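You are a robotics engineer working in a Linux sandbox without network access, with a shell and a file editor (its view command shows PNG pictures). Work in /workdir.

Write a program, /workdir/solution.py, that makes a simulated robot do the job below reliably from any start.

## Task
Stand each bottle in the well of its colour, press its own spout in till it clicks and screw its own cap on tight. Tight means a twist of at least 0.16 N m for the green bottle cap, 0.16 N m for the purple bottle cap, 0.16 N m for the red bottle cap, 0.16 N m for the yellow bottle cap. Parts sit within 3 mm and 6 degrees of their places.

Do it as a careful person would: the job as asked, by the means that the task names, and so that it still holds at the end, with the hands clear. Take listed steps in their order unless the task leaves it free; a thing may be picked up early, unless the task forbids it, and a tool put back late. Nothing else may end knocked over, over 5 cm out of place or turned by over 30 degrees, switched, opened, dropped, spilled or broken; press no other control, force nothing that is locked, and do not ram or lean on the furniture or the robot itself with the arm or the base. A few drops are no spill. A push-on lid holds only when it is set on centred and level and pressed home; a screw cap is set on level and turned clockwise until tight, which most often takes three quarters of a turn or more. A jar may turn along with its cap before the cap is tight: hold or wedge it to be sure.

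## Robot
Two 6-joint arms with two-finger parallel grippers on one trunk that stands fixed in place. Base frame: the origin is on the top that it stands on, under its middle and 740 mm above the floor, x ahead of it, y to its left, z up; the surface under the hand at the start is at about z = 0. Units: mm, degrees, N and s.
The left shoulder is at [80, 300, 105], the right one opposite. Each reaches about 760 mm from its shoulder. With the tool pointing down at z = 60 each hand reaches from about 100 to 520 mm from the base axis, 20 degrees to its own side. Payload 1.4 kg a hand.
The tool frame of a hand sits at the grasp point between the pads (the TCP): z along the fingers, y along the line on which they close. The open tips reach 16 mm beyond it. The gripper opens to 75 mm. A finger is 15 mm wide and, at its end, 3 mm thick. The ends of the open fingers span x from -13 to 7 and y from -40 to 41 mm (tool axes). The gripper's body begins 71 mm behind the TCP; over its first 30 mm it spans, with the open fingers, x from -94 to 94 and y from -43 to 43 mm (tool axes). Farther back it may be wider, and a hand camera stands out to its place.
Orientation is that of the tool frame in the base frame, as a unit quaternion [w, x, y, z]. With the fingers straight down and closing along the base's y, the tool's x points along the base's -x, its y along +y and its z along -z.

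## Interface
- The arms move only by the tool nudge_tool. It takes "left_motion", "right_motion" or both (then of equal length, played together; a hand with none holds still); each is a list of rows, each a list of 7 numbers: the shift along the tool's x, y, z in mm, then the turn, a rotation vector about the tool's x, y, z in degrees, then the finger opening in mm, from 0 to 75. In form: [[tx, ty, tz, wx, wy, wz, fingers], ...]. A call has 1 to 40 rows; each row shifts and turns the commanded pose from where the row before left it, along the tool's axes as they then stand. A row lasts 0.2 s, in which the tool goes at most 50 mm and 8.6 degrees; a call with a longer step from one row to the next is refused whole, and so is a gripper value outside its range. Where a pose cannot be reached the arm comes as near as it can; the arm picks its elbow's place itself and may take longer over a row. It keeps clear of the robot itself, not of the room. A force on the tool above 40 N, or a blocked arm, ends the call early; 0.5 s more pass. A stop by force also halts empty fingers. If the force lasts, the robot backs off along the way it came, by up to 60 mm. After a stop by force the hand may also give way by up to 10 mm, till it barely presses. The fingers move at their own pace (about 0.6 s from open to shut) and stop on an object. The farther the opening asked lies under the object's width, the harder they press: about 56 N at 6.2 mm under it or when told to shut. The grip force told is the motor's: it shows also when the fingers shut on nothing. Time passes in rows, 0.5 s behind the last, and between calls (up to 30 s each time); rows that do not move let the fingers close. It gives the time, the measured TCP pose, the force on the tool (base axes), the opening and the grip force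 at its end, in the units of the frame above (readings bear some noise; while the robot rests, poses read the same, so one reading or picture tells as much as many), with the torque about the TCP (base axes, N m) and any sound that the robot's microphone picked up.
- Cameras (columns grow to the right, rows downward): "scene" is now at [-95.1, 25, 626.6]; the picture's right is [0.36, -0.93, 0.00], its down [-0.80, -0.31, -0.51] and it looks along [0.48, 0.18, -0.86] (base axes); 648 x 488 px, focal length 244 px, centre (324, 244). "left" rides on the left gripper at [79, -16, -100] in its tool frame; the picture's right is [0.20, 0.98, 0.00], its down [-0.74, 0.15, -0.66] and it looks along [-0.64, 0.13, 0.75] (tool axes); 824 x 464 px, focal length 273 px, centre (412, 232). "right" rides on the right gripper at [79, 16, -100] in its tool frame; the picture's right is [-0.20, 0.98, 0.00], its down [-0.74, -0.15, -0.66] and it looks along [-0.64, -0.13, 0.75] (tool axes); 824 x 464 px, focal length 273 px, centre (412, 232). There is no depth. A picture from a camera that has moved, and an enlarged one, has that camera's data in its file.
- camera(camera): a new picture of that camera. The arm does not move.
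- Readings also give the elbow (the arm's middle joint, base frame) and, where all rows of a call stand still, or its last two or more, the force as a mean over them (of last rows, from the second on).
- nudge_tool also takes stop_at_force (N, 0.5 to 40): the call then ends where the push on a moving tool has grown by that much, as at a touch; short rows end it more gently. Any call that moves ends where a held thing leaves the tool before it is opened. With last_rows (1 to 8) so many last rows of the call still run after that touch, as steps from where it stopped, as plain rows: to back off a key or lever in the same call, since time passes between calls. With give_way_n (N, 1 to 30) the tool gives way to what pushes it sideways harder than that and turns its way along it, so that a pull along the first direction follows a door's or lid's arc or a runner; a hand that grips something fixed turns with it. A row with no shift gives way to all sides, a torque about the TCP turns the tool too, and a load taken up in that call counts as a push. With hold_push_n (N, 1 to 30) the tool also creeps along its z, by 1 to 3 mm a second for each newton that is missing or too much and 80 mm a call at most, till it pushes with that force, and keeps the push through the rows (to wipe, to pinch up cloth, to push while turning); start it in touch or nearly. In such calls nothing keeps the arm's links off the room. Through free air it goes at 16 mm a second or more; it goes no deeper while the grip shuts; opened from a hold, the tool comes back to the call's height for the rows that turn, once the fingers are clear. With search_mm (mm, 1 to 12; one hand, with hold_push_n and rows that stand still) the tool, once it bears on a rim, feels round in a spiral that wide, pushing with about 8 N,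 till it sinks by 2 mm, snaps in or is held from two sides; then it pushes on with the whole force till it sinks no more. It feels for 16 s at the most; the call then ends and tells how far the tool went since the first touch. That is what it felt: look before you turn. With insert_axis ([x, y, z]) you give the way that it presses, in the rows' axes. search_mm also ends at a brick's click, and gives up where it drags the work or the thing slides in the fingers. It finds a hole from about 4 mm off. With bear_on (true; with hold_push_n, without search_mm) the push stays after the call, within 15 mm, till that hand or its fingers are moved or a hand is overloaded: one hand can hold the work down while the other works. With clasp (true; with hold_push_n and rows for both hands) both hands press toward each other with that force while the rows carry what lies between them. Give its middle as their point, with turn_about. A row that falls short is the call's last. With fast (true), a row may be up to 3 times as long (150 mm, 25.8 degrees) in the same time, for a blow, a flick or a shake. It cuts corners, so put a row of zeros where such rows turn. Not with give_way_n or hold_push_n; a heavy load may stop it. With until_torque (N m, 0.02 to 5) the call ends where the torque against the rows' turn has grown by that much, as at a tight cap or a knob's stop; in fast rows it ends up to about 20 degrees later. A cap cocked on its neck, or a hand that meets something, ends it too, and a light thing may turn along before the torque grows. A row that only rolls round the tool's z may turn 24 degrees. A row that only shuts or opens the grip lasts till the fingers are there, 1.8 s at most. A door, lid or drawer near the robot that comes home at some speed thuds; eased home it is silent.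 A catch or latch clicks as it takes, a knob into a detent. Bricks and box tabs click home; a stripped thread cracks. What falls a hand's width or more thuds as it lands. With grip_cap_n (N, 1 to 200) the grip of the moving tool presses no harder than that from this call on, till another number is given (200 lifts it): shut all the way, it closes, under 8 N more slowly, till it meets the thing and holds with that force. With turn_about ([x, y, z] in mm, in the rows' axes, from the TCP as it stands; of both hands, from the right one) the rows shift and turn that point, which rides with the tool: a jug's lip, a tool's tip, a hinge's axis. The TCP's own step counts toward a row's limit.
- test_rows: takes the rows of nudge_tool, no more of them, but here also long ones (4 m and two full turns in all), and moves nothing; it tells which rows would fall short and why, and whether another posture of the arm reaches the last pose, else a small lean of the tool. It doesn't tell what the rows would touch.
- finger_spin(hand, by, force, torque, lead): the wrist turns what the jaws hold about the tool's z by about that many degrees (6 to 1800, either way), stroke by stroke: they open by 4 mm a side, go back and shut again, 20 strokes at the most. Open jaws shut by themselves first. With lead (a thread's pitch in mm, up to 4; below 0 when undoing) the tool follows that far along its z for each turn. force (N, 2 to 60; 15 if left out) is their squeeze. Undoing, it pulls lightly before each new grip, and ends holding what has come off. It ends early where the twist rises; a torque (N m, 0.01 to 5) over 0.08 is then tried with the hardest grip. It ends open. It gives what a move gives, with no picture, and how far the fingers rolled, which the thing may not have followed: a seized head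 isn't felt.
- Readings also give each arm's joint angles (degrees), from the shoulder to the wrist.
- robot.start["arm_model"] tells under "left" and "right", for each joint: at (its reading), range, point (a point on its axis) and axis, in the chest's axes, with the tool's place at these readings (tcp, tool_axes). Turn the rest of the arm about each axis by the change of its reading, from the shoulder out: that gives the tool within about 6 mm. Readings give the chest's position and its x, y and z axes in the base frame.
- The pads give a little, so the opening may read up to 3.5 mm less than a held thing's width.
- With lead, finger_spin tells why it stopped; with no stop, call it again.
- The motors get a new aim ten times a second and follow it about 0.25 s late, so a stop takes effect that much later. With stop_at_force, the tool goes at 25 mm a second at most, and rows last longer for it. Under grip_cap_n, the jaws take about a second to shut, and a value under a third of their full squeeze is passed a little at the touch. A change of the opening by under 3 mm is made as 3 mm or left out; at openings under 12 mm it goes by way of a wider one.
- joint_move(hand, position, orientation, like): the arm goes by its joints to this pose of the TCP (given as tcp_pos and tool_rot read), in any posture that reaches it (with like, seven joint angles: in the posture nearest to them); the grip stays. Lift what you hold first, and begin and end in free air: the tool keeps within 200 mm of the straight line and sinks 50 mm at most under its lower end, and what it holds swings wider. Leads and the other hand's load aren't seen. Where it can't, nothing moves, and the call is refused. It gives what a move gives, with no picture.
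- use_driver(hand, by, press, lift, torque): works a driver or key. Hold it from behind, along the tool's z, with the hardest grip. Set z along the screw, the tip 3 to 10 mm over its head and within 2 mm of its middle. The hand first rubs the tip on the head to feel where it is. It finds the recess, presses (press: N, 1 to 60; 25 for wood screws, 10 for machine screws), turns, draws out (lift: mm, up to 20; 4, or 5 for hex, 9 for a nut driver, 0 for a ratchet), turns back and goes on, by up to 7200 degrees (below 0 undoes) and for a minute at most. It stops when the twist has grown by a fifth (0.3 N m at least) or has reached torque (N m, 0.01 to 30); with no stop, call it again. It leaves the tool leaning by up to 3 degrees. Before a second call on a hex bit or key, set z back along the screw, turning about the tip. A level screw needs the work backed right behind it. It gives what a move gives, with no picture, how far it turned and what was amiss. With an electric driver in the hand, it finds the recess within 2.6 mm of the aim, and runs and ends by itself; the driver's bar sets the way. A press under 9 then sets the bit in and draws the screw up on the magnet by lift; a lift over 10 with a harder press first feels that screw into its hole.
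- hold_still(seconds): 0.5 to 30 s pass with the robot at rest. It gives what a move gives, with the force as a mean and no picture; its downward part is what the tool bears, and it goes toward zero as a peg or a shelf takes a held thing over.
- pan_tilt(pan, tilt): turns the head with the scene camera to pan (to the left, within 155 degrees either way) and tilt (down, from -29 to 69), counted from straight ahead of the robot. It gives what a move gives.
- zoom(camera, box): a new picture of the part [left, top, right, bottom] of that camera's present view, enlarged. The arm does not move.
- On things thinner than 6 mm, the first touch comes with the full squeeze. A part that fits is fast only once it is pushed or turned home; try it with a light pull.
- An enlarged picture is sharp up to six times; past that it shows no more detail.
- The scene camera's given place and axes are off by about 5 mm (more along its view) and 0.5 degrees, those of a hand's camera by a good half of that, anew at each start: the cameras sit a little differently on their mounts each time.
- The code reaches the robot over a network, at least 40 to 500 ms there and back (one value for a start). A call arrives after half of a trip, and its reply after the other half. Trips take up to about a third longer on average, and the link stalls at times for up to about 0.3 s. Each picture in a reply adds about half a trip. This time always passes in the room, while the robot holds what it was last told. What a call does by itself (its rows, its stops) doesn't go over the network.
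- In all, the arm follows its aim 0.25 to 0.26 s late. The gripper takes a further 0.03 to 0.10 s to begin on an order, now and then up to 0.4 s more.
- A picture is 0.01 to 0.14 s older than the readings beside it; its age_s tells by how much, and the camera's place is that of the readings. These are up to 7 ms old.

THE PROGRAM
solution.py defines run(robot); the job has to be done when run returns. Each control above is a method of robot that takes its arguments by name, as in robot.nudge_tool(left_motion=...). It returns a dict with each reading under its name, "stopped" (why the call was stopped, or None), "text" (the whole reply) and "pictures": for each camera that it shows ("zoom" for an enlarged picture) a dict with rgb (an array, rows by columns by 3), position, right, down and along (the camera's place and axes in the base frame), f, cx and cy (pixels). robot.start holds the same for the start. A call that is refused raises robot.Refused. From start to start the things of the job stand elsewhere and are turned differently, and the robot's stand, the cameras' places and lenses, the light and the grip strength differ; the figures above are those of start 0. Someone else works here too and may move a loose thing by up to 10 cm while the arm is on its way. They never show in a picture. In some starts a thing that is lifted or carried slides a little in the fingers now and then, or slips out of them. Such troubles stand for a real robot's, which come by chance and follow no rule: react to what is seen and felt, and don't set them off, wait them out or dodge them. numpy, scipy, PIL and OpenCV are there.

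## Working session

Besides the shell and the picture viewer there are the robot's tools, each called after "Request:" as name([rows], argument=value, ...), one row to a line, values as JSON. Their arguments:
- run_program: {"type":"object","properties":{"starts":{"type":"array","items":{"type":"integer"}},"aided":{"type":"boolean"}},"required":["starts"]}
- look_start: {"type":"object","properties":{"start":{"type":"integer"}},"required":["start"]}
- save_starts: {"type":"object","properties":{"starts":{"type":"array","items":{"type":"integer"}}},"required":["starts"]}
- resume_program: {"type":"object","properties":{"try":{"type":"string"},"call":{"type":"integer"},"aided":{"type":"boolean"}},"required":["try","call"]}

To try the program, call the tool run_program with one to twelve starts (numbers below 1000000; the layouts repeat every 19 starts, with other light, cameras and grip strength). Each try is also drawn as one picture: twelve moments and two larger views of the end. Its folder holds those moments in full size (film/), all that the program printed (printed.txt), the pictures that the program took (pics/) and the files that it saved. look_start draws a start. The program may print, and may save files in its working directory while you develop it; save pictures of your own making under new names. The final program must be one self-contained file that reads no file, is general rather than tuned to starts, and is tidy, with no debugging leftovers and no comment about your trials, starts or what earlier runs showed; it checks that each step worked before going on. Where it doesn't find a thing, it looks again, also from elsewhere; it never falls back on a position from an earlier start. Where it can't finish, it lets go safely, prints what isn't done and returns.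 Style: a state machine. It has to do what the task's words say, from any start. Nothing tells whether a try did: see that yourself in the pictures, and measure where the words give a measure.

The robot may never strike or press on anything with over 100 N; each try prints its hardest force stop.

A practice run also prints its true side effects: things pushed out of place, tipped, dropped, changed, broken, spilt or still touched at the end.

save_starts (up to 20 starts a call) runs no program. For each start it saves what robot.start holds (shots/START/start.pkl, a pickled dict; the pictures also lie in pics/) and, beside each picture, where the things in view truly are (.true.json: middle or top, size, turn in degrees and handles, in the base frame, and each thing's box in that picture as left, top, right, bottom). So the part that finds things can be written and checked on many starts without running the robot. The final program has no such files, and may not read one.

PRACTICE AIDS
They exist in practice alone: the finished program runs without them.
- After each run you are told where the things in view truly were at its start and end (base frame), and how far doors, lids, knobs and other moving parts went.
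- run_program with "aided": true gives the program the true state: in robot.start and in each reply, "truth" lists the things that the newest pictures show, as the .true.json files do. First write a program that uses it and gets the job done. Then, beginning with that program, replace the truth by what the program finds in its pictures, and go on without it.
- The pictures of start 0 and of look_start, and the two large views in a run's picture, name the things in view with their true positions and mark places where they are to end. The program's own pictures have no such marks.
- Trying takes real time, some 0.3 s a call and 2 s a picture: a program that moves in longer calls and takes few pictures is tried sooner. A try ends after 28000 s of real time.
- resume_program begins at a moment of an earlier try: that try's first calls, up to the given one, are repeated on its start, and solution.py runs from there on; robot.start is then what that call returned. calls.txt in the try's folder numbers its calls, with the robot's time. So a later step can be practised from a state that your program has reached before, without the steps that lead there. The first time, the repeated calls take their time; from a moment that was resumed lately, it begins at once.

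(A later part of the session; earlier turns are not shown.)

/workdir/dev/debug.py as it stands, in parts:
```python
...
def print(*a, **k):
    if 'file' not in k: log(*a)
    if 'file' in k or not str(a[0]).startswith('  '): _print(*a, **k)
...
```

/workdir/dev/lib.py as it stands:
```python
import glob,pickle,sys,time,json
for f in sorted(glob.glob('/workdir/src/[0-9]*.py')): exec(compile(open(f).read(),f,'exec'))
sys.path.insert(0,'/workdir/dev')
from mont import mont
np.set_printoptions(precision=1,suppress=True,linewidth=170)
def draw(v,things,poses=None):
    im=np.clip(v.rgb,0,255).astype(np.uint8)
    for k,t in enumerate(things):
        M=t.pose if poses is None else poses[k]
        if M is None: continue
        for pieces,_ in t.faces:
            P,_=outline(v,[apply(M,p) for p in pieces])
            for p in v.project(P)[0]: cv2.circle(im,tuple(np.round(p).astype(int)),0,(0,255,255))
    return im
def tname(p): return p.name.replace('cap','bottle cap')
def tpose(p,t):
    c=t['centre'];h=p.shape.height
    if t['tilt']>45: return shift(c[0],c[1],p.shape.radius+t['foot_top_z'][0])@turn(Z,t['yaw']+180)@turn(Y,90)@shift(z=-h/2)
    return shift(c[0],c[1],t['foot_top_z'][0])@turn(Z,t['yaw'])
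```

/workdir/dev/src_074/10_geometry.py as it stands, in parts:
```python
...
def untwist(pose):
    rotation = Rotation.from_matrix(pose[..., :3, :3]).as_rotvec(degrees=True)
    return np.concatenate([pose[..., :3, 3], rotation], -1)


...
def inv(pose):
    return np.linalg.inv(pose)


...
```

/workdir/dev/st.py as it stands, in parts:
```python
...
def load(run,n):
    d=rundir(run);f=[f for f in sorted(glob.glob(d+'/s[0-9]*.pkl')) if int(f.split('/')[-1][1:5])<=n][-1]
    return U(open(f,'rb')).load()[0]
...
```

Request:
run_program(starts=[227,228,229,230,231,233,234,235,236,237,238,239])

```text
start 227: the program ran to its end; ended at 2007 s after 917 calls; force stops 0; side effects: none; picture: runs/080_start227/film.png
truly, at the start (base frame, mm): green bottle middle [521.0, 347.0, 44.0], turned -99.0 degrees; purple bottle middle [678.0, 196.0, 44.0], turned -168.0 degrees; red bottle middle [445.0, 267.0, 44.0], turned -168.0 degrees; yellow bottle middle [349.0, 330.0, 44.0], turned 122.0 degrees; green spout middle [273.0, 295.0, 11.0], turned -175.0 degrees; green bottle cap middle [138.0, -121.0, 16.0], turned -83.0 degrees; purple spout middle [285.0, -3.0, 11.0], turned -38.0 degrees; purple bottle cap middle [346.0, -74.0, 16.0], turned -67.0 degrees; red spout middle [252.0, 181.0, 11.0], turned -13.0 degrees; red bottle cap middle [488.0, 102.0, 16.0], turned 161.0 degrees; yellow spout middle [170.0, 143.0, 11.0], turned -1.0 degrees; yellow bottle cap middle [471.0, 19.0, 16.0], turned 95.0 degrees; spout board middle [175.0, 23.0, 8.0], turned -135.0 degrees; bottle leaflet middle [703.0, -14.0, 133.0], turned -127.0 degrees
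truly, at the end (base frame, mm): green bottle middle [527.0, 262.0, 52.0], turned -138.0 degrees; purple bottle middle [477.0, 211.0, 52.0], turned 132.0 degrees; red bottle middle [426.0, 160.0, 52.0], turned 132.0 degrees; yellow bottle middle [375.0, 109.0, 52.0], turned 42.0 degrees; green bottle cap middle [527.0, 262.0, 101.0], turned 118.0 degrees; purple bottle cap middle [477.0, 211.0, 101.0], turned -154.0 degrees; red bottle cap middle [426.0, 160.0, 101.0], turned 163.0 degrees; yellow bottle cap middle [375.0, 109.0, 101.0], turned 163.0 degrees
All bottles are in their wells, spouts in and caps tight.
calls 917 done gb pb rb yb gc pc rc yc gs ps rs ys

start 228: the program ran to its end; ended at 2083 s after 1081 calls; force stops 0; side effects: none; picture: runs/080_start228/film.png
truly, at the start (base frame, mm): green bottle middle [603.0, 465.0, 44.0], turned 75.0 degrees; purple bottle middle [599.0, 290.0, 44.0], turned -133.0 degrees; red bottle middle [306.0, 174.0, 44.0], turned 180.0 degrees; yellow bottle middle [714.0, 129.0, 44.0], turned -63.0 degrees; green spout middle [423.0, 56.0, 11.0], turned -80.0 degrees; green bottle cap middle [482.0, 36.0, 16.0], turned 28.0 degrees; purple spout middle [455.0, 103.0, 11.0], turned 150.0 degrees; purple bottle cap middle [585.0, 119.0, 16.0], turned -50.0 degrees; red spout middle [364.0, 3.0, 11.0], turned -162.0 degrees; red bottle cap middle [239.0, 224.0, 16.0], turned 122.0 degrees; yellow spout middle [262.0, -6.0, 11.0], turned 135.0 degrees; yellow bottle cap middle [204.0, -147.0, 16.0], turned -46.0 degrees; bottle leaflet middle [557.0, -139.0, 133.0], turned -129.0 degrees; spout board middle [140.0, -13.0, 8.0], turned -135.0 degrees
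truly, at the end (base frame, mm): green bottle middle [492.0, 226.0, 52.0], turned 42.0 degrees; purple bottle middle [441.0, 175.0, 52.0], turned -138.0 degrees; red bottle middle [390.0, 124.0, 52.0], turned 132.0 degrees; yellow bottle middle [339.0, 74.0, 52.0], turned -138.0 degrees; green bottle cap middle [492.0, 226.0, 101.0], turned 161.0 degrees; purple bottle cap middle [441.0, 175.0, 101.0], turned -141.0 degrees; red bottle cap middle [390.0, 124.0, 101.0], turned 108.0 degrees; yellow bottle cap middle [339.0, 74.0, 101.0], turned -138.0 degrees
press: the green spout did not click
lay_down: the left hand is not where it should be
All bottles are in their wells, spouts in and caps tight.
calls 1081 done gb pb rb yb gc pc rc yc gs ps rs ys

start 229: the program ran to its end; ended at 2227 s after 1019 calls; force stops 0; side effects: none; picture: runs/080_start229/film.png
truly, at the start (base frame, mm): green bottle middle [642.0, 331.0, 44.0], turned -105.0 degrees; purple bottle middle [497.0, 57.0, 44.0], turned 44.0 degrees; red bottle middle [495.0, 347.0, 44.0], turned 28.0 degrees; yellow bottle middle [366.0, 192.0, 44.0], turned 108.0 degrees; green spout middle [280.0, 144.0, 11.0], turned -3.0 degrees; green bottle cap middle [250.0, 200.0, 16.0], turned -116.0 degrees; purple spout middle [258.0, -192.0, 11.0], turned -5.0 degrees; purple bottle cap middle [371.0, 23.0, 16.0], turned -153.0 degrees; red spout middle [436.0, 7.0, 11.0], turned -89.0 degrees; red bottle cap middle [359.0, -212.0, 16.0], turned -107.0 degrees; yellow spout middle [335.0, 66.0, 24.0], turned 168.0 degrees; yellow bottle cap middle [410.0, -74.0, 16.0], turned -106.0 degrees; bottle leaflet middle [670.0, -80.0, 133.0], turned -136.0 degrees; spout board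 middle [140.0, -13.0, 8.0], turned -135.0 degrees
truly, at the end (base frame, mm): green bottle middle [492.0, 226.0, 52.0], turned -138.0 degrees; purple bottle middle [441.0, 175.0, 52.0], turned 42.0 degrees; red bottle middle [390.0, 124.0, 52.0], turned -48.0 degrees; yellow bottle middle [339.0, 74.0, 52.0], turned 132.0 degrees; green bottle cap middle [492.0, 226.0, 101.0], turned 162.0 degrees; purple bottle cap middle [441.0, 175.0, 101.0], turned -166.0 degrees; red bottle cap middle [390.0, 124.0, 101.0], turned -123.0 degrees; yellow bottle cap middle [339.0, 74.0, 101.0], turned -121.0 degrees
grasp: the left arm was stopped: stopped in row 4 (left hand): the held thing left the tool; the commanded pose is now the measured one
All bottles are in their wells, spouts in and caps tight.
calls 1019 done gb pb rb yb gc pc rc yc gs ps rs ys

start 230: the program ran to its end; ended at 3034 s after 1535 calls; force stops 0; side effects: none; picture: runs/080_start230/film.png
truly, at the start (base frame, mm): green bottle middle [202.0, -108.0, 44.0], turned 128.0 degrees; purple bottle middle [169.0, 34.0, 44.0], turned -168.0 degrees; red bottle middle [410.0, -373.0, 44.0], turned -10.0 degrees; yellow bottle middle [241.0, -323.0, 44.0], turned 63.0 degrees; green spout middle [552.0, -340.0, 11.0], turned 57.0 degrees; green bottle cap middle [397.0, -148.0, 16.0], turned 56.0 degrees; purple spout middle [687.0, -335.0, 11.0], turned 21.0 degrees; purple bottle cap middle [472.0, -174.0, 16.0], turned 59.0 degrees; red spout middle [736.0, -425.0, 11.0], turned 11.0 degrees; red bottle cap middle [679.0, -492.0, 16.0], turned -88.0 degrees; yellow spout middle [465.0, -589.0, 11.0], turned -44.0 degrees; yellow bottle cap middle [734.0, -569.0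, 16.0], turned 146.0 degrees; spout board middle [543.0, -532.0, 8.0], turned -45.0 degrees; bottle leaflet middle [584.0, -19.0, 133.0], turned -39.0 degrees
truly, at the end (base frame, mm): green bottle middle [304.0, -180.0, 52.0], turned 132.0 degrees; purple bottle middle [355.0, -231.0, 52.0], turned 135.0 degrees; red bottle middle [406.0, -281.0, 52.0], turned 45.0 degrees; yellow bottle middle [457.0, -332.0, 52.0], turned -48.0 degrees; green bottle cap middle [304.0, -180.0, 101.0], turned 153.0 degrees; purple spout middle [355.0, -231.0, 102.0], turned 135.0 degrees; purple bottle cap middle [456.0, -110.0, 22.0], turned 75.0 degrees; red spout middle [427.0, -262.0, 48.0], turned 79.0 degrees; red bottle cap middle [679.0, -492.0, 16.0], turned -88.0 degrees; yellow spout middle [457.0, -332.0, 102.0], turned -121.0 degrees; yellow bottle cap middle [457.0, -332.0, 101.0], turned -170.0 degrees; spout board middle [543.0, -532.0, 8.0], turned -45.0 degrees
fit: the green bottle does not go in
press: the red spout is not at its place
choose: no way to take the red spout
choose: no way to take the red spout
choose: no way to take the red spout
choose: no way to take the red spout
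fit: the purple cap is not at its place
fit: the purple cap does not go in
grasp: the fingers closed to 28.0 mm on the purple cap
fit: the purple cap does not go in
fit: the purple cap does not go in
Not done: purple cap, red cap, red spout
calls 1535 done gb pb rb yb gc yc gs ps ys

start 231: the program ran to its end; ended at 1828 s after 963 calls; force stops 0; side effects: none; picture: runs/080_start231/film.png
truly, at the start (base frame, mm): green bottle middle [310.0, 334.0, 44.0], turned -74.0 degrees; purple bottle middle [559.0, 164.0, 44.0], turned -25.0 degrees; red bottle middle [534.0, 397.0, 44.0], turned -136.0 degrees; yellow bottle middle [696.0, 376.0, 44.0], turned -126.0 degrees; green spout middle [349.0, 149.0, 11.0], turned -124.0 degrees; green bottle cap middle [197.0, -58.0, 16.0], turned -105.0 degrees; purple spout middle [97.0, -103.0, 11.0], turned 61.0 degrees; purple bottle cap middle [357.0, -13.0, 16.0], turned 112.0 degrees; red spout middle [201.0, -191.0, 11.0], turned -63.0 degrees; red bottle cap middle [256.0, 213.0, 16.0], turned 16.0 degrees; yellow spout middle [246.0, -106.0, 11.0], turned 147.0 degrees; yellow bottle cap middle [277.0, -2.0, 16.0], turned 59.0 degrees; spout board middle [175.0, 23.0, 8.0], turned -135.0 degrees; bottle leaflet middle [736.0, 10.0, 133.0], turned -131.0 degrees
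truly, at the end (base frame, mm): green bottle middle [527.0, 262.0, 52.0], turned -138.0 degrees; purple bottle middle [477.0, 211.0, 52.0], turned -48.0 degrees; red bottle middle [426.0, 160.0, 52.0], turned 132.0 degrees; yellow bottle middle [375.0, 109.0, 52.0], turned -138.0 degrees; green bottle cap middle [527.0, 262.0, 101.0], turned 118.0 degrees; purple bottle cap middle [477.0, 211.0, 101.0], turned -152.0 degrees; red bottle cap middle [426.0, 160.0, 101.0], turned 136.0 degrees; yellow bottle cap middle [375.0, 109.0, 101.0], turned 165.0 degrees
All bottles are in their wells, spouts in and caps tight.
calls 963 done gb pb rb yb gc pc rc yc gs ps rs ys

start 233: the program ran to its end; ended at 1698 s after 927 calls; force stops 0; side effects: none; picture: runs/080_start233/film.png
truly, at the start (base frame, mm): green bottle middle [452.0, 63.0, 44.0], turned -134.0 degrees; purple bottle middle [286.0, 209.0, 44.0], turned -109.0 degrees; red bottle middle [496.0, 171.0, 44.0], turned 20.0 degrees; yellow bottle middle [423.0, 273.0, 44.0], turned 84.0 degrees; green spout middle [10.0, 89.0, 11.0], turned -82.0 degrees; green bottle cap middle [223.0, 138.0, 16.0], turned -180.0 degrees; purple spout middle [284.0, -332.0, 11.0], turned 55.0 degrees; purple bottle cap middle [473.0, -40.0, 16.0], turned 62.0 degrees; red spout middle [186.0, 84.0, 11.0], turned 60.0 degrees; red bottle cap middle [346.0, -65.0, 16.0], turned 161.0 degrees; yellow spout middle [432.0, -114.0, 11.0], turned -156.0 degrees; yellow bottle cap middle [280.0, -205.0, 16.0], turned -52.0 degrees; bottle leaflet middle [541.0, -208.0, 133.0], turned -138.0 degrees; spout board middle [34.0, -119.0, 8.0], turned -135.0 degrees
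truly, at the end (base frame, mm): green bottle middle [386.0, 120.0, 52.0], turned -138.0 degrees; purple bottle middle [335.0, 69.0, 52.0], turned -138.0 degrees; red bottle middle [284.0, 18.0, 52.0], turned -47.0 degrees; yellow bottle middle [233.0, -33.0, 52.0], turned 43.0 degrees; green bottle cap middle [386.0, 120.0, 101.0], turned 131.0 degrees; purple spout middle [335.0, 69.0, 102.0], turned -118.0 degrees; purple bottle cap middle [335.0, 69.0, 101.0], turned -62.0 degrees; red bottle cap middle [284.0, 18.0, 101.0], turned -153.0 degrees; yellow bottle cap middle [233.0, -33.0, 101.0], turned -168.0 degrees; spout board middle [34.0, -119.0, 8.0], turned -135.0 degrees
All bottles are in their wells, spouts in and caps tight.
calls 927 done gb pb rb yb gc pc rc yc gs ps rs ys

start 234: the program ran to its end; ended at 1837 s after 903 calls; force stops 0; side effects: none; picture: runs/080_start234/film.png
truly, at the start (base frame, mm): green bottle middle [322.0, 231.0, 44.0], turned 0.0 degrees; purple bottle middle [478.0, 83.0, 44.0], turned -38.0 degrees; red bottle middle [545.0, 312.0, 44.0], turned 97.0 degrees; yellow bottle middle [409.0, 260.0, 44.0], turned 141.0 degrees; green spout middle [300.0, -222.0, 11.0], turned 7.0 degrees; green bottle cap middle [389.0, 27.0, 16.0], turned -162.0 degrees; purple spout middle [219.0, -102.0, 11.0], turned 131.0 degrees; purple bottle cap middle [429.0, -47.0, 16.0], turned -40.0 degrees; red spout middle [292.0, 182.0, 11.0], turned -36.0 degrees; red bottle cap middle [363.0, -82.0, 16.0], turned 87.0 degrees; yellow spout middle [52.0, 86.0, 11.0], turned -175.0 degrees; yellow bottle cap middle [232.0, -184.0, 16.0], turned 7.0 degrees; bottle leaflet middle [567.0, -130.0, 133.0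], turned -134.0 degrees; spout board middle [140.0, -13.0, 8.0], turned -135.0 degrees
truly, at the end (base frame, mm): green bottle middle [492.0, 226.0, 52.0], turned -48.0 degrees; purple bottle middle [441.0, 175.0, 52.0], turned -48.0 degrees; red bottle middle [390.0, 124.0, 52.0], turned 42.0 degrees; yellow bottle middle [339.0, 74.0, 52.0], turned 133.0 degrees; green bottle cap middle [492.0, 226.0, 101.0], turned 161.0 degrees; purple bottle cap middle [441.0, 175.0, 101.0], turned -70.0 degrees; red bottle cap middle [390.0, 124.0, 101.0], turned -62.0 degrees; yellow bottle cap middle [339.0, 74.0, 101.0], turned 163.0 degrees
All bottles are in their wells, spouts in and caps tight.
calls 903 done gb pb rb yb gc pc rc yc gs ps rs ys

start 235: the program ran to its end; ended at 2067 s after 964 calls; force stops 0; side effects: none; picture: runs/080_start235/film.png
truly, at the start (base frame, mm): green bottle middle [587.0, 325.0, 44.0], turned 69.0 degrees; purple bottle middle [360.0, 241.0, 44.0], turned -123.0 degrees; red bottle middle [641.0, 183.0, 44.0], turned 118.0 degrees; yellow bottle middle [777.0, 362.0, 44.0], turned 159.0 degrees; green spout middle [286.0, 146.0, 11.0], turned 137.0 degrees; green bottle cap middle [337.0, -7.0, 16.0], turned -116.0 degrees; purple spout middle [268.0, 16.0, 11.0], turned -76.0 degrees; purple bottle cap middle [412.0, 32.0, 16.0], turned 137.0 degrees; red spout middle [318.0, -97.0, 11.0], turned 178.0 degrees; red bottle cap middle [296.0, 315.0, 16.0], turned -169.0 degrees; yellow spout middle [446.0, 348.0, 11.0], turned -18.0 degrees; yellow bottle cap middle [138.0, 108.0, 16.0], turned -62.0 degrees; spout board middle [175.0, 23.0, 8.0], turned -135.0 degrees; bottle leaflet middle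 [702.0, -13.0, 133.0], turned -140.0 degrees
truly, at the end (base frame, mm): green bottle middle [527.0, 262.0, 52.0], turned 42.0 degrees; purple bottle middle [477.0, 211.0, 52.0], turned -138.0 degrees; red bottle middle [426.0, 160.0, 52.0], turned 42.0 degrees; yellow bottle middle [375.0, 109.0, 52.0], turned 132.0 degrees; green bottle cap middle [527.0, 262.0, 101.0], turned 163.0 degrees; purple bottle cap middle [477.0, 211.0, 101.0], turned -164.0 degrees; red bottle cap middle [426.0, 160.0, 101.0], turned 162.0 degrees; yellow bottle cap middle [375.0, 109.0, 101.0], turned -121.0 degrees
All bottles are in their wells, spouts in and caps tight.
calls 964 done gb pb rb yb gc pc rc yc gs ps rs ys

start 236: the program ran to its end; ended at 2042 s after 1029 calls; force stops 0; side effects: none; picture: runs/080_start236/film.png
truly, at the start (base frame, mm): green bottle middle [275.0, 70.0, 44.0], turned 50.0 degrees; purple bottle middle [210.0, -119.0, 44.0], turned 84.0 degrees; red bottle middle [229.0, 35.0, 44.0], turned -50.0 degrees; yellow bottle middle [134.0, 187.0, 44.0], turned 89.0 degrees; green spout middle [569.0, -79.0, 11.0], turned -116.0 degrees; green bottle cap middle [312.0, -345.0, 16.0], turned 36.0 degrees; purple spout middle [597.0, -147.0, 11.0], turned 26.0 degrees; purple bottle cap middle [380.0, -447.0, 16.0], turned 19.0 degrees; red spout middle [656.0, -533.0, 11.0], turned -163.0 degrees; red bottle cap middle [755.0, -323.0, 16.0], turned -155.0 degrees; yellow spout middle [447.0, 26.0, 11.0], turned -84.0 degrees; yellow bottle cap middle [544.0, -283.0, 16.0], turned -18.0 degrees; spout board middle [543.0, -390.0, 8.0], turned -45.0 degrees; bottle leaflet middle [617.0, 132.0, 133.0], turned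 -45.0 degrees
truly, at the end (base frame, mm): green bottle middle [304.0, -38.0, 52.0], turned 42.0 degrees; purple bottle middle [355.0, -89.0, 52.0], turned 132.0 degrees; red bottle middle [406.0, -140.0, 52.0], turned -47.0 degrees; yellow bottle middle [457.0, -191.0, 52.0], turned 42.0 degrees; green bottle cap middle [304.0, -38.0, 101.0], turned 162.0 degrees; purple bottle cap middle [355.0, -89.0, 101.0], turned -91.0 degrees; red spout middle [406.0, -140.0, 102.0], turned 135.0 degrees; red bottle cap middle [406.0, -140.0, 101.0], turned 166.0 degrees; yellow bottle cap middle [457.0, -191.0, 101.0], turned -108.0 degrees; spout board middle [543.0, -390.0, 8.0], turned -45.0 degrees
All bottles are in their wells, spouts in and caps tight.
calls 1029 done gb pb rb yb gc pc rc yc gs ps rs ys

start 237: the program ran to its end; ended at 1998 s after 1006 calls; force stops 0; side effects: none; picture: runs/080_start237/film.png
truly, at the start (base frame, mm): green bottle middle [562.0, 421.0, 44.0], turned 115.0 degrees; purple bottle middle [764.0, 355.0, 44.0], turned -175.0 degrees; red bottle middle [678.0, 427.0, 44.0], turned 42.0 degrees; yellow bottle middle [630.0, 496.0, 44.0], turned 109.0 degrees; green spout middle [436.0, -165.0, 11.0], turned 36.0 degrees; green bottle cap middle [267.0, -57.0, 16.0], turned 112.0 degrees; purple spout middle [146.0, 125.0, 11.0], turned -179.0 degrees; purple bottle cap middle [479.0, 333.0, 16.0], turned -163.0 degrees; red spout middle [329.0, 222.0, 11.0], turned 156.0 degrees; red bottle cap middle [240.0, -112.0, 16.0], turned -44.0 degrees; yellow spout middle [476.0, 117.0, 11.0], turned -32.0 degrees; yellow bottle cap middle [403.0, -25.0, 16.0], turned -63.0 degrees; spout board middle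 [175.0, 23.0, 8.0], turned -135.0 degrees; bottle leaflet middle [725.0, 18.0, 133.0], turned -127.0 degrees
truly, at the end (base frame, mm): green bottle middle [527.0, 262.0, 52.0], turned 42.0 degrees; purple bottle middle [477.0, 211.0, 52.0], turned 132.0 degrees; red bottle middle [426.0, 160.0, 52.0], turned -48.0 degrees; yellow bottle middle [375.0, 109.0, 52.0], turned -48.0 degrees; green bottle cap middle [527.0, 262.0, 101.0], turned 151.0 degrees; purple bottle cap middle [477.0, 211.0, 101.0], turned -108.0 degrees; red bottle cap middle [426.0, 160.0, 101.0], turned -137.0 degrees; yellow bottle cap middle [375.0, 109.0, 101.0], turned -136.0 degrees
carry: the left arm was stopped: stopped in row 11 (left hand): the held thing left the tool; the commanded pose is now the measured one
All bottles are in their wells, spouts in and caps tight.
calls 1006 done gb pb rb yb gc pc rc yc gs ps rs ys

start 238: the program ran to its end; ended at 1679 s after 901 calls; force stops 0; side effects: none; picture: runs/080_start238/film.png
truly, at the start (base frame, mm): green bottle middle [620.0, 364.0, 44.0], turned 163.0 degrees; purple bottle middle [639.0, 194.0, 44.0], turned 137.0 degrees; red bottle middle [529.0, 61.0, 44.0], turned 83.0 degrees; yellow bottle middle [398.0, 288.0, 44.0], turned -106.0 degrees; green spout middle [157.0, -150.0, 11.0], turned 45.0 degrees; green bottle cap middle [398.0, -4.0, 16.0], turned 41.0 degrees; purple spout middle [148.0, 128.0, 11.0], turned 17.0 degrees; purple bottle cap middle [39.0, -138.0, 16.0], turned 52.0 degrees; red spout middle [317.0, 228.0, 11.0], turned 10.0 degrees; red bottle cap middle [240.0, -152.0, 16.0], turned 107.0 degrees; yellow spout middle [490.0, 130.0, 11.0], turned -26.0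 degrees; yellow bottle cap middle [395.0, -169.0, 16.0], turned 97.0 degrees; bottle leaflet middle [688.0, -28.0, 133.0], turned -134.0 degrees; spout board middle [140.0, -13.0, 8.0], turned -135.0 degrees
truly, at the end (base frame, mm): green bottle middle [492.0, 226.0, 52.0], turned 132.0 degrees; purple bottle middle [441.0, 175.0, 52.0], turned 132.0 degrees; red bottle middle [390.0, 124.0, 52.0], turned 42.0 degrees; yellow bottle middle [339.0, 74.0, 52.0], turned -138.0 degrees; green bottle cap middle [492.0, 226.0, 101.0], turned 162.0 degrees; purple bottle cap middle [441.0, 175.0, 101.0], turned 161.0 degrees; red bottle cap middle [390.0, 124.0, 101.0], turned -134.0 degrees; yellow bottle cap middle [339.0, 74.0, 101.0], turned -136.0 degrees
All bottles are in their wells, spouts in and caps tight.
calls 901 done gb pb rb yb gc pc rc yc gs ps rs ys

start 239: the program ran to its end; ended at 2150 s after 1010 calls; force stops 0; side effects: none; picture: runs/080_start239/film.png
truly, at the start (base frame, mm): green bottle middle [710.0, 383.0, 44.0], turned -13.0 degrees; purple bottle middle [787.0, 237.0, 44.0], turned 112.0 degrees; red bottle middle [439.0, 294.0, 44.0], turned 54.0 degrees; yellow bottle middle [567.0, 173.0, 44.0], turned -116.0 degrees; green spout middle [83.0, -103.0, 11.0], turned 153.0 degrees; green bottle cap middle [344.0, 279.0, 16.0], turned 159.0 degrees; purple spout middle [304.0, -54.0, 11.0], turned 166.0 degrees; purple bottle cap middle [523.0, 117.0, 16.0], turned -137.0 degrees; red spout middle [396.0, 27.0, 11.0], turned 171.0 degrees; red bottle cap middle [201.0, -141.0, 16.0], turned -146.0 degrees; yellow spout middle [300.0, 186.0, 11.0], turned 77.0 degrees; yellow bottle cap middle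 [429.0, -25.0, 16.0], turned 26.0 degrees; bottle leaflet middle [587.0, -61.0, 133.0], turned -134.0 degrees; spout board middle [175.0, 23.0, 8.0], turned -135.0 degrees
truly, at the end (base frame, mm): green bottle middle [528.0, 262.0, 52.0], turned -48.0 degrees; purple bottle middle [477.0, 211.0, 52.0], turned 42.0 degrees; red bottle middle [426.0, 160.0, 52.0], turned 42.0 degrees; yellow bottle middle [375.0, 109.0, 52.0], turned -138.0 degrees; green bottle cap middle [528.0, 262.0, 101.0], turned 163.0 degrees; purple bottle cap middle [477.0, 211.0, 101.0], turned -164.0 degrees; red bottle cap middle [426.0, 160.0, 101.0], turned -123.0 degrees; yellow bottle cap middle [375.0, 109.0, 101.0], turned 149.0 degrees
All bottles are in their wells, spouts in and caps tight.
calls 1010 done gb pb rb yb gc pc rc yc gs ps rs ys
```

```bash
cd /workdir && grep -v "] fit \[" runs/080_start230/log.txt | grep -vE "twist|step|== (choose|carry|recover)" | cut -c1-150 | awk 'NR>22' | head -190
```

```text
[67] == fit t=163 cpu=22
[84]   in 0 26.75691298532523 [-4.9  3.1 38.8] [-5.6, 3.5, 11.9]
[85]   wiggled [20.5 -6.6 41.3] [-1.3, 2.5, 6.3]
[91]   in -2.5 28.2377831414764 [14.5 -6.3 40.6] [4.6, -4.4, 9.4]
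[92]   wiggled [ 6.5 -1.3 39.7] [0.2, 1.3, 7.3]
[98]   in 2.5 27.256934536541976 [ 5.8 -2.2 39.3] [1.1, 0.8, 9.4]
[99]   wiggled [ 4.9 -2.7 39.4] [0.2, 2.5, 7.6]
[116]   in 0 28.345149400502464 [ 2.5 -3.1 40.3] [1.9, 0.6, 10.3]
[117]   wiggled [ 2.  -3.3 40.9] [1.3, 0.8, 8.0]
[123]   in -4.5 28.290187094485475 [ 0.1 -2.7 40.3] [0.4, 1.1, 8.8]
[124]   wiggled [-2.1 -2.  40.4] [0.8, 0.0, 9.4]
[130]   in 4.5 28.37634372842261 [ 0.4 -2.5 40.4] [-0.1, -0.7, 11.3]
[131]   wiggled [ 0.3 -3.7 40.7] [-0.6, 0.7, 8.7]
[148]   in -1.5 26.401667710233994 [-1.3 -2.8 38.4] [-1.1, -0.8, 10.4]
[149]   wiggled [-0.4 -2.6 38.8] [-1.3, 2.3, 7.8]
[155]   in 1.5 26.695491157998205 [ 0.4 -2.7 38.4] [-1.8, -0.7, 11.6]
[156]   wiggled [ 1.5 -2.5 38.9] [-1.9, 1.5, 9.5]
[162]   in -6.5 26.094600049724136 [-0.6 -1.  38. ] [0.8, -0.6, 10.3]
[163]   wiggled [-0.3 -0.8 38.2] [-0.8, 1.0, 8.0]
[163] fit: the green bottle does not go in
[165] == lay_down t=329 cpu=26
[178] changed green bottle [343.2   0.1  44. ] [355.5  -8.2  44. ] dot 1.0 ev 0.00
[180] == approach green bottle right  cost 2.1 w36 o50.0 pitch 70 t=0 cpu=30
[185] == grasp green bottle right  cost 2.3 w36 o50.0 pitch 70 t=0 cpu=31
[200] == fit t=389 cpu=31
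[210]   in 0 15.077063815444646 [ 0.7  0.4 17.9] [0.7, 0.1, 0.0]
[211]   in 0 5.930019213200552 [1.2 0.5 8.7] [-0.6, -0.1, 0.3]
[212]   in 0 -3.274649468396376 [ 1.4  0.2 -0.4] [0.6, 0.6, -1.0]
[213]   home [ 1.1  0.7 -1.3] [0.7, 0.6, 1.9]
[217]   inspect green bottle 1.0 0.0 0.79 -1.4
[219] == approach purple bottle right  cost 2.2 w36 o50.0 pitch 70 t=0 cpu=34
[225] == grasp purple bottle right  cost 2.3 w36 o50.0 pitch 70 t=0 cpu=35
[244] == fit t=461 cpu=35
[258]   in 0 15.501468553203878 [ 1.1 -0.1 17.7] [0.1, 0.5, -0.5]
[259]   in 0 5.726582377430347 [1.2 1.  7. ] [1.7, -0.8, 0.6]
[260]   in 0 -4.971035194440759 [ 1.5  1.1 -0.7] [0.7, -0.3, 1.7]
[261]   home [ 1.6  0.9 -0.7] [0.4, 0.0, 2.0]
[265]   inspect purple bottle 1.0 0.0 0.86 -1.2
[267] == approach red bottle right  cost 2.8 w36 o50.0 pitch 70 t=0 cpu=38
[273] == grasp red bottle right  cost 2.8 w36 o50.0 pitch 70 t=0 cpu=39
[289] == fit t=526 cpu=39
[303]   in 0 15.594109680101738 [ 0.6 -0.  16.7] [0.2, 1.0, 0.1]
[304]   in 0 4.706136085282239 [1.2 0.  7.5] [0.2, 1.2, -0.3]
[305]   in 0 -4.517678455249026 [ 0.9  0.2 -0.1] [1.2, 0.2, 1.2]
[306]   home [ 0.9 -0.1 -0.2] [0.2, -0.8, 2.9]
[310]   inspect red bottle 0.96 0.04 0.94 -1.5
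[312] == approach yellow bottle right  cost 3.0 w36 o50.0 pitch 70 t=0 cpu=42
[318] == grasp yellow bottle right  cost 3.0 w36 o50.0 pitch 70 t=0 cpu=42
[332] == fit t=592 cpu=42
[346]   in 0 15.609262774034448 [ 1.5 -0.1 18.4] [-0.3, -0.2, -0.6]
[347]   in 0 6.411622784238517 [ 1.8 -0.1  8.3] [0.5, -0.6, 0.0]
[348]   in 0 -3.703545375310739 [ 1.2  0.1 -0. ] [0.1, -0.8, 0.3]
[349]   home [ 1.1 -0.4 -0.1] [3.3, -0.5, 3.8]
[353]   inspect yellow bottle 0.7 0.0 0.73 -2.0
[355] == approach green spout right  cost 7.4 w20.4 o34.4 pitch 60 t=0 cpu=44
[361] == grasp green spout right  cost 7.4 w20.4 o34.4 pitch 60 t=0 cpu=45
[384] == fit t=670 cpu=45
[397]   in 0 -0.6237348119318966 [1.  1.5 7. ] [-0.2, 0.0, 4.1]
[398]   wiggled [-0.7 -1.3  1.9] [0.6, -0.5, 0.9]
[399]   home [2.3 0.8 0.1] [-0.4, -1.6, 2.8]
[403]   inspect green spout 0.67 0.33 0.86 0.4
[403] == press t=0 cpu=45
[407]   inspect green spout 0.92 0.08 0.61 -0.6
[418] SOUND heard snap
[418]   press 14 [1.06, 0.09, 12.42] [-0.6 -0.4 -1.3]
[421]   inspect green spout 0.97 0.03 0.73 -0.4
[423] == approach yellow spout right  cost 7.5 w20.4 o34.4 pitch 60 t=0 cpu=47
[429] == grasp yellow spout right  cost 7.6 w20.4 o34.4 pitch 60 t=0 cpu=48
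[446] == fit t=765 cpu=48
[460]   in 0 0.8036197127581914 [ 0.8 -1.1  5.2] [0.1, 0.5, 0.8]
[461]   wiggled [-0.5  1.1  1.9] [-1.3, 0.9, -1.0]
[462]   home [0.4 1.2 1. ] [-1.3, 0.9, 2.4]
[466]   inspect yellow spout 1.0 0.0 0.66 4.0
[466] == press t=0 cpu=48
[470]   inspect yellow spout 0.97 0.03 0.89 2.8
[486] SOUND heard snap
[486]   press 14 [2.27, -0.14, 15.71] [-0.6 -0.2 -2.6]
[489]   inspect yellow spout 0.97 0.03 0.96 2.0
[491] == approach purple spout right  cost 8.1 w20.4 o34.4 pitch 40 t=0 cpu=50
[497] == grasp purple spout right  cost 8.5 w20.4 o34.4 pitch 40 t=0 cpu=50
[514] == fit t=875 cpu=51
[526]   in 0 0.061251455908490016 [ 0.3 -0.3  2.8] [0.6, -0.4, 1.4]
[527]   home [ 1.2 -0.9  2.7] [0.1, 0.3, 3.4]
[531]   inspect purple spout 1.0 0.0 0.51 2.1
[531] == press t=0 cpu=51
[535]   inspect purple spout 0.97 0.03 0.89 3.3
[548] SOUND heard snap
[548]   press 19 [-0.69, 0.05, 17.33] [-1.6  0.  -1.7]
[551]   inspect purple spout 0.97 0.03 0.96 2.6
[553] == approach red spout right stage cost 12.6 w20.4 o34.4 pitch 38 t=0 cpu=54
[559] == grasp red spout right stage cost 6.6 w20.4 o34.4 pitch 38 t=0 cpu=54
[574] == lay_down t=975 cpu=56
[587] == approach red spout left  cost 4.6 w20.4 o34.4 pitch 70 t=0 cpu=57
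[590] changed green cap [ 395.2 -146.1   15.7] [ 422.2 -177.    15.8] dot 1.0 ev 1.47
[593] == grasp red spout left  cost 4.7 w20.4 o34.4 pitch 70 t=0 cpu=58
[613] == fit t=1044 cpu=58
[624]   in 0 0.10231451633532629 [1.1 0.2 3.9] [0.1, 0.4, 0.7]
[625]   home [ 1.5  0.8 -2.8] [0.5, -0.7, 0.5]
[629]   inspect red spout 0.11 0.19 0.0 1.7
[629] == press t=0 cpu=58
[634] changed green cap [ 422.2 -177.    15.8] [ 394.  -145.4   15.8] dot 1.0 ev 0.84
[635]   inspect red spout 0.03 0.69 0.06 3.7
[635] press: the red spout is not at its place
[640] found red spout [ 460.1 -275.    10.2] tilt 90 ev 0.00
[640] == examine t=0 cpu=68
[642] changed red spout [ 460.1 -275.    10.2] [ 434.2 -243.5   10.1] dot -0.6 ev 0.00
[644] choose: no way to take the red spout
[645] found red spout [ 463.6 -277.8   10.2] tilt 90 ev 0.00
[645] == approach red spout right stage cost 17.1 w32 o46.0 pitch 90 t=0 cpu=78
[653] found red spout [ 460.2 -275.1   10.2] tilt 90 ev 0.00
[653] == examine t=0 cpu=80
[655] changed red spout [ 460.2 -275.1   10.2] [ 432.6 -242.5   10.1] dot -0.7 ev 0.00
[657] choose: no way to take the red spout
[658] found red spout [ 460.  -275.    10.2] tilt 90 ev 0.00
[658] == examine t=0 cpu=88
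[660] changed red spout [ 460.  -275.    10.2] [ 426.4 -259.5   47.5] dot 0.0 ev 0.00
[662] == approach red spout right  cost 8.5 w20.4 o44.4 pitch 80 t=0 cpu=89
[667] found red spout [ 460.  -275.    10.2] tilt 90 ev 0.00
[667] choose: no way to take the red spout
[668] found red spout [ 460.1 -275.    10.2] tilt 90 ev 0.00
[668] == examine t=0 cpu=95
[670] changed red spout [ 460.1 -275.    10.2] [ 426.1 -260.3   47.5] dot 0.0 ev 0.00
[672] == approach red spout right  cost 9.0 w20.4 o44.4 pitch 80 t=0 cpu=96
[676] found red spout [ 460.  -275.    10.2] tilt 90 ev 0.00
[676] choose: no way to take the red spout
[677] found red spout [ 460.  -275.    10.2] tilt 90 ev 0.00
[677] == approach green cap right  cost 9.2 w32 o46.0 pitch 80 t=0 cpu=102
[682] == grasp green cap right  cost 8.9 w32 o46.0 pitch 80 t=0 cpu=102
[700] == fit t=1269 cpu=103
[709]   in 0 22.610529678899326 [ 0.6 -1.4 23.7] [-0.1, -0.5, -0.1]
[710]   in 0 11.685102433105868 [ 1.4  0.2 17.1] [-1.0, -1.4, 1.9]
[711]   wiggled [ 1.   0.5 17.3] [-0.1, -1.1, 1.5]
[715]   in -2.5 23.523087827990167 [ 2.  -1.3 25.7] [-0.6, 0.6, 0.3]
[716]   in -2.5 13.745885607785794 [ 2.1 -0.5 15. ] [-0.9, 0.1, 0.4]
[717]   in -2.5 2.9787538222172145 [ 2.1 -0.3  4.8] [0.1, -0.1, 0.4]
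[718]   in -2.5 -5 [ 2.5  0.4 -0.6] [0.6, 0.5, 1.0]
[719]   home [ 2.5  0.4 -0.6] [-0.1, -0.7, 2.1]
[723]   inspect green cap 0.81 0.0 0.59 10.0
[723] == screw t=0 cpu=103
[726]   inspect green cap 1.0 0.0 0.73 9.3
[759] STOP stopped in row 6 (right hand): the torque grew by the amount asked; the commanded pose is now the measured one []
[768]   inspect green cap 1.0 0.0 0.61 -0.7
[771] == approach purple cap right stage cost 8.1 w32 o46.0 pitch 90 t=0 cpu=107
[777] == grasp purple cap right stage cost 4.0 w32 o46.0 pitch 90 t=0 cpu=108
[795] == lay_down t=1496 cpu=110
[809] == approach purple cap left  cost 2.8 w32 o46.0 pitch 60 t=0 cpu=111
[813] changed purple cap [278.3 -19.6  15.9] [294.1 -22.3  15.8] dot 1.0 ev 0.71
[816] == grasp purple cap left  cost 3.1 w32 o46.0 pitch 60 t=0 cpu=112
[840] == fit t=1572 cpu=112
[855]   in 0 22.790257346242996 [ 0.1 -0.3 23.5] [0.4, -0.5, 0.7]
[856]   in 0 11.545163468697083 [-0.4  0.1 10.6] [0.4, 0.0, 0.4]
[857]   in 0 -1.4241446633451886 [0.6 0.3 0.1] [-0.3, 0.1, -0.3]
[858]   home [-0.   0.1 -3.7] [0.0, -1.3, 0.4]
[862]   inspect purple cap 0.08 0.75 0.03 8.7
[862] fit: the purple cap is not at its place
[865] found purple cap [ 270.6 -448.5   15.8] tilt 90 ev 0.95
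[868] == approach purple cap right  cost 3.8 w32 o46.0 pitch 70 t=0 cpu=116
[873] found purple cap [ 435.6 -161.3   15.8] tilt 90 ev 0.59
[873] == approach purple cap right  cost 10.6 w32 o56.0 pitch 80 t=0 cpu=117
[875] changed purple cap [ 435.6 -161.3   15.8] [ 428.6 -159.2   22. ] dot 0.0 ev 0.00
[878] changed purple cap [ 429.  -160.6   22. ] [ 431.5 -161.5   22. ] dot -1.0 ev 0.80
[880] == approach purple cap right stage cost 9.3 w32 o46.0 pitch 50 t=0 cpu=128
[886] == grasp purple cap right stage cost 5.0 w32 o46.0 pitch 50 t=0 cpu=128
[905] == lay_down t=1704 cpu=131
[917] == approach purple cap left  cost 3.5 w32 o46.0 pitch 60 t=0 cpu=132
[920] changed purple cap [270.1  25.7  15.9] [280.8  37.4  15.8] dot 1.0 ev 2.41
[923] == grasp purple cap left  cost 3.5 w32 o46.0 pitch 60 t=0 cpu=133
[936] == fit t=1761 cpu=133
[951]   in 0 22.09632343055145 [ 0.3 -2.  32.7] [0.9, -2.2, 2.3]
[952]   wiggled [-0.5  4.2 25.4] [-0.5, 0.7, -1.1]
[953]   in 0 13.42236662316273 [ 1.2  1.  16.9] [0.7, 0.1, -0.2]
[954]   in 0 4.929552721385107 [1.4 1.1 7.3] [0.1, -1.6, 1.1]
[955]   in 0 -4.748563931163716 [ 1.9 -0.2  5.1] [1.3, -0.8, 2.3]
[956]   wiggled [2.  1.5 5.2] [-1.5, 1.4, 0.0]
[962]   in -2.5 23.321810149799347 [ 0.  -0.2 32.5] [1.3, -1.8, 1.1]
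[963]   wiggled [-1.4  1.1 32.2] [-1.1, 3.0, 0.0]
[969]   in 2.5 21.843141444926005 [ 3.4 -5.5 33.3] [1.7, -2.2, 2.6]
[970]   wiggled [ 2.4  0.5 26.2] [5.2, -8.7, 3.6]
[971]   in 2.5 14.193222573185892 [ 2.7 -1.7 17. ] [0.5, -0.8, 0.4]
[972]   in 2.5 4.982869501118955 [ 3.5 -2.6  9. ] [1.9, -1.7, 1.2]
[973]   wiggled [ 3.4 -0.7  5.9] [-1.0, 1.8, 0.8]
[974]   in 2.5 -5 [ 4.8 -2.8  5.5] [0.2, 0.2, 0.8]
[975]   wiggled [ 4.  -0.6  5.8] [-1.0, 1.3, 0.4]
[988]   in 0 21.57699553148757 [ 1.3 -3.6 33. ] [2.0, -1.3, 1.9]
[989]   wiggled [ 0.3  0.2 25. ] [0.1, 0.4, 0.5]
[990]   in 0 13.04770139805828 [ 1.9 -3.3 23.5] [2.0, -2.3, 1.6]
[991]   wiggled [ 0.4  2.6 12. ] [-0.2, 0.7, 0.1]
[992]   in 0 0.007653594008047548 [ 2.2 -0.9  6.2] [0.4, -0.7, 0.0]
[993]   wiggled [1.7 0.2 6. ] [-0.9, 1.8, 0.1]
[999]   in -4.5 22.78659225058621 [-1.8  1.9 32.5] [1.5, -2.5, 2.8]
```

```bash
cd /workdir && sed -n '1,/\[84\]/p' runs/080_start230/log.txt | cut -c1-210 | grep -v "green bottle:0...\[" | tail -50; cat > dev/t_230.py <<'E'
exec(open('dev/st.py').read())
for run,n in(('080_start230',40),('080_start230',613),('080_start230',1400),('075_start211',600)):
    job=load(run,n)
    for a in job.arms: print(run,n,a.side,a.errors[:21],'\n   mount',untwist(inv(a.given_mount)@a.mount))
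E
python dev/t_230.py
```

```text
[0] == fold t=0 cpu=1
[2] == survey t=9 cpu=1
[11] found green spout [ 557.5 -341.4   10.2] tilt 90 ev 0.00
[11] found green cap [ 397.8 -147.3   15.8] tilt 90 ev 1.68
[11] found green bottle [ 200.5 -108.1   44. ] tilt 0 ev 0.00
[11] found purple spout [ 693.6 -334.9   10.2] tilt 90 ev 0.00
[11] found purple cap [ 473.9 -173.2   15.8] tilt 90 ev 1.42
[11] found purple bottle [166.   35.6  44. ] tilt 0 ev 0.00
[11] found red spout [ 744.  -426.5   10.2] tilt 90 ev 0.00
[11] found red cap [ 687.7 -495.6   15.8] tilt 90 ev 1.74
[11] found red bottle [ 413.9 -376.    44. ] tilt 0 ev 0.00
[11] found yellow spout [ 472.4 -595.7   10.2] tilt 90 ev 0.00
[11] found yellow cap [ 743.7 -572.2   15.8] tilt 90 ev 2.00
[11] found yellow bottle [ 242.6 -326.4   44. ] tilt 0 ev 0.00
[11] fit [ 2.6 -2.1 -4.7  0.3  0.1 -0.1] [3.3 3.5 0.9] rack:0.62 board:0.97 green bottle:0.44 purple bottle:0.85 red bottle:0.66 green cap:0.73 purple cap:0.86 red cap:0.82 yellow cap:0.89 green spout:0.94 purp
[11] == choose t=0 cpu=8
[12] fit [ 0.  -0.5 -0.5  0.  -0.  -0. ] [0.6 0.7 0.9] rack:0.55 board:0.71 green bottle:0.45 purple bottle:0.71 red bottle:0.59 green cap:0.80 purple cap:0.75 red cap:0.82 yellow cap:0.72 green spout:0.84 purp
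[12] == calibrate t=0 cpu=8
[16] fit [-23.1  -8.    9.8   1.   -5.5   0.9] [0.6 0.6 0.4] rack:0.45
[16] changed purple cap [ 469.8 -171.8   15.8] [ 490.4 -178.4   15.8] dot 1.0 ev 1.42
[18] fit [-16.6  -7.6  -3.3   0.4   0.1   0.4] [2.  1.7 2.3] rack:0.36
[20] fit [ 3.3  4.4 -1.5 -3.4  2.5 -2.7] [0.3 0.3 0.3] rack:0.71
[22] fit [ 1.9 -1.2  8.7  1.   0.7  0.1] [1.3 1.3 0.8] rack:0.36
[22] changed yellow bottle [ 242.6 -326.4   44. ] [ 220.1 -348.5   44. ] dot 1.0 ev 0.00
[24] fit [-2.4 -0.4 -0.9  0.2  0.6 -0.7] [1.1 0.9 0.9] rack:0.31
[26] fit [  5.9 -10.5  -3.1   0.3  -0.5   0. ] [1.2 1.  0.5] rack:0.39
[28] fit [-6.1  0.3 -3.1  0.4  1.6 -0. ] [0.5 0.5 0.9] rack:0.36
[28] changed yellow bottle [ 220.1 -348.5   44. ] [ 227.8 -316.2   44. ] dot 1.0 ev 0.00
[28] == choose t=0 cpu=14
[31] fit [ 0.1 -0.3 -0.7  0.  -0.  -0. ] [0.6 0.7 0.9] rack:0.54 board:0.72 green bottle:0.44 purple bottle:0.71 red bottle:0.57 green cap:0.81 red cap:0.80 yellow cap:0.71 green spout:0.84 purple spout:0.97 re
[31] changed yellow bottle [ 227.8 -316.2   44. ] [ 240.7 -322.8   44. ] dot 1.0 ev 0.00
[31] == calibrate t=0 cpu=14
[34] fit [-4.2 -1.2 -2.4 -1.7 -1.5  2.2] [0.2 0.3 0.3] rack:0.75
[36] fit [-17.8 -10.9  -2.5   2.4  -3.   -0.1] [1.1 1.1 0.3] rack:0.77
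[38] fit [-0.8 -5.3  2.2  0.4  1.4  0.7] [1.  0.8 0.5] rack:0.60
[40] fit [ 3.1  9.7  7.4 -1.  -0.1 -0.8] [0.4 0.4 0.3] rack:0.82
[42] fit [-1.   5.7 -5.2  0.3  1.8 -1.6] [0.3 0.3 0.2] rack:0.80
[44] fit [-0.6 -0.  -3.4 -0.7 -0.4  0.4] [0.4 0.5 0.3] rack:0.65
[44] == choose t=0 cpu=18
[46] fit [ 0.1 -0.6 -0.2  0.  -0.  -0. ] [0.6 0.7 0.9] rack:0.54 board:0.70 green bottle:0.45 purple bottle:0.72 red bottle:0.60 yellow bottle:0.52 green cap:0.77 purple cap:0.77 red cap:0.80 yellow cap:0.69 gr
[46] == approach green bottle left  cost 2.1 w36 o50.0 pitch 60 t=0 cpu=21
[48] fit [-0.4 -0.3 -0.4  0.3  0.2  0. ] [0.9 0.9 0.8] green bottle:0.71 red bottle:0.61 yellow bottle:0.57 yellow spout:0.70
[51] fit [-0.3  0.1 -2.   0.4  0.2  0. ] [0.9 1.1 0.5] green bottle:0.66 yellow bottle:0.60 red cap:0.88
[51] == grasp green bottle left  cost 2.3 w36 o50.0 pitch 60 t=0 cpu=22
[66] == carry t=0 cpu=22
[67] == fit t=163 cpu=22
[72] fit [ 0.  0. -0. -0. -0.  0.] [0.9 0.9 0.9] 
[78] fit [-0. -0.  0.  0.  0.  0.] [0.9 0.9 0.9] 
[84]   in 0 26.75691298532523 [-4.9  3.1 38.8] [-5.6, 3.5, 11.9]
080_start230 40 left [ 2.9 19.7  5.3  3.2 -0.3 -3.8 -0.9 -1.6 -1.6 -3.2  2.9 -5.1  3.9  3.1 -2.8  1.   0.8 -0.3 -1.8  2.  -2.4] 
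   mount [-2.  -2.8  1.9  0.1 -0.1 -0. ]
080_start230 40 right [0. 0. 0. 0. 0. 0. 0. 0. 0. 0. 0. 0. 0. 0. 0. 0. 0. 0. 0. 0. 0.] 
   mount [-0. -0.  0. -0. -0.  0.]
080_start230 613 left [ 0.7 18.4  4.9  3.  -0.5 -3.5 -0.9 -1.7 -0.9 -3.4  2.2 -4.9  3.7  2.6 -1.7  0.9  1.  -0.2 -2.1  1.3 -2.8] 
   mount [-2.  -2.8  1.9  0.1 -0.1 -0. ]
080_start230 613 right [-2.8  2.9 -2.1  0.2 -0.2  0.6  0.1 -0.4  0.  -0.5 -1.  -1.7  0.  -0.4 -1.1 -0.1 -0.2 -0.4  0.5  0.8 -0.3] 
   mount [ 0.1 -0.6 -2.2  0.   0.   0. ]
080_start230 1400 left [ 1.8 19.8  6.4  3.2 -0.5 -3.7 -0.9 -1.7 -1.  -3.6  2.1 -5.2  3.7  2.7 -2.   0.9  0.9 -0.2 -2.1  1.5 -2.5] 
   mount [-2.  -2.8  1.9  0.1 -0.1 -0. ]
080_start230 1400 right [-2.6  3.8 -3.   0.  -0.3  0.5  0.1 -0.3 -0.2 -0.4 -1.1 -1.8  0.1 -0.9 -1.4 -0.2 -0.2 -0.4  0.5  0.9 -0.3] 
   mount [ 0.1 -0.6 -2.2  0.   0.   0. ]
075_start211 600 left [-16.4   3.5   1.4   0.9  -0.6   0.1   0.   -0.1   0.1  -4.8  -2.   -1.1  -0.1   0.2   0.   -0.1  -0.1  -0.2   0.3   0.6  -0.1] 
   mount [ 0.8  1.1 -1.6  0.   0.   0. ]
075_start211 600 right [-5.   4.6 -1.5 -0.1 -0.4 -0.2 -0.1  0.1 -0.1 -0.6 -1.1 -2.1 -1.2 -0.6 -1.2 -0.1  0.2 -0.1  0.5  1.  -0.3] 
   mount [-0.7 -4.1 -4.4  0.1  0.   0. ]
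```

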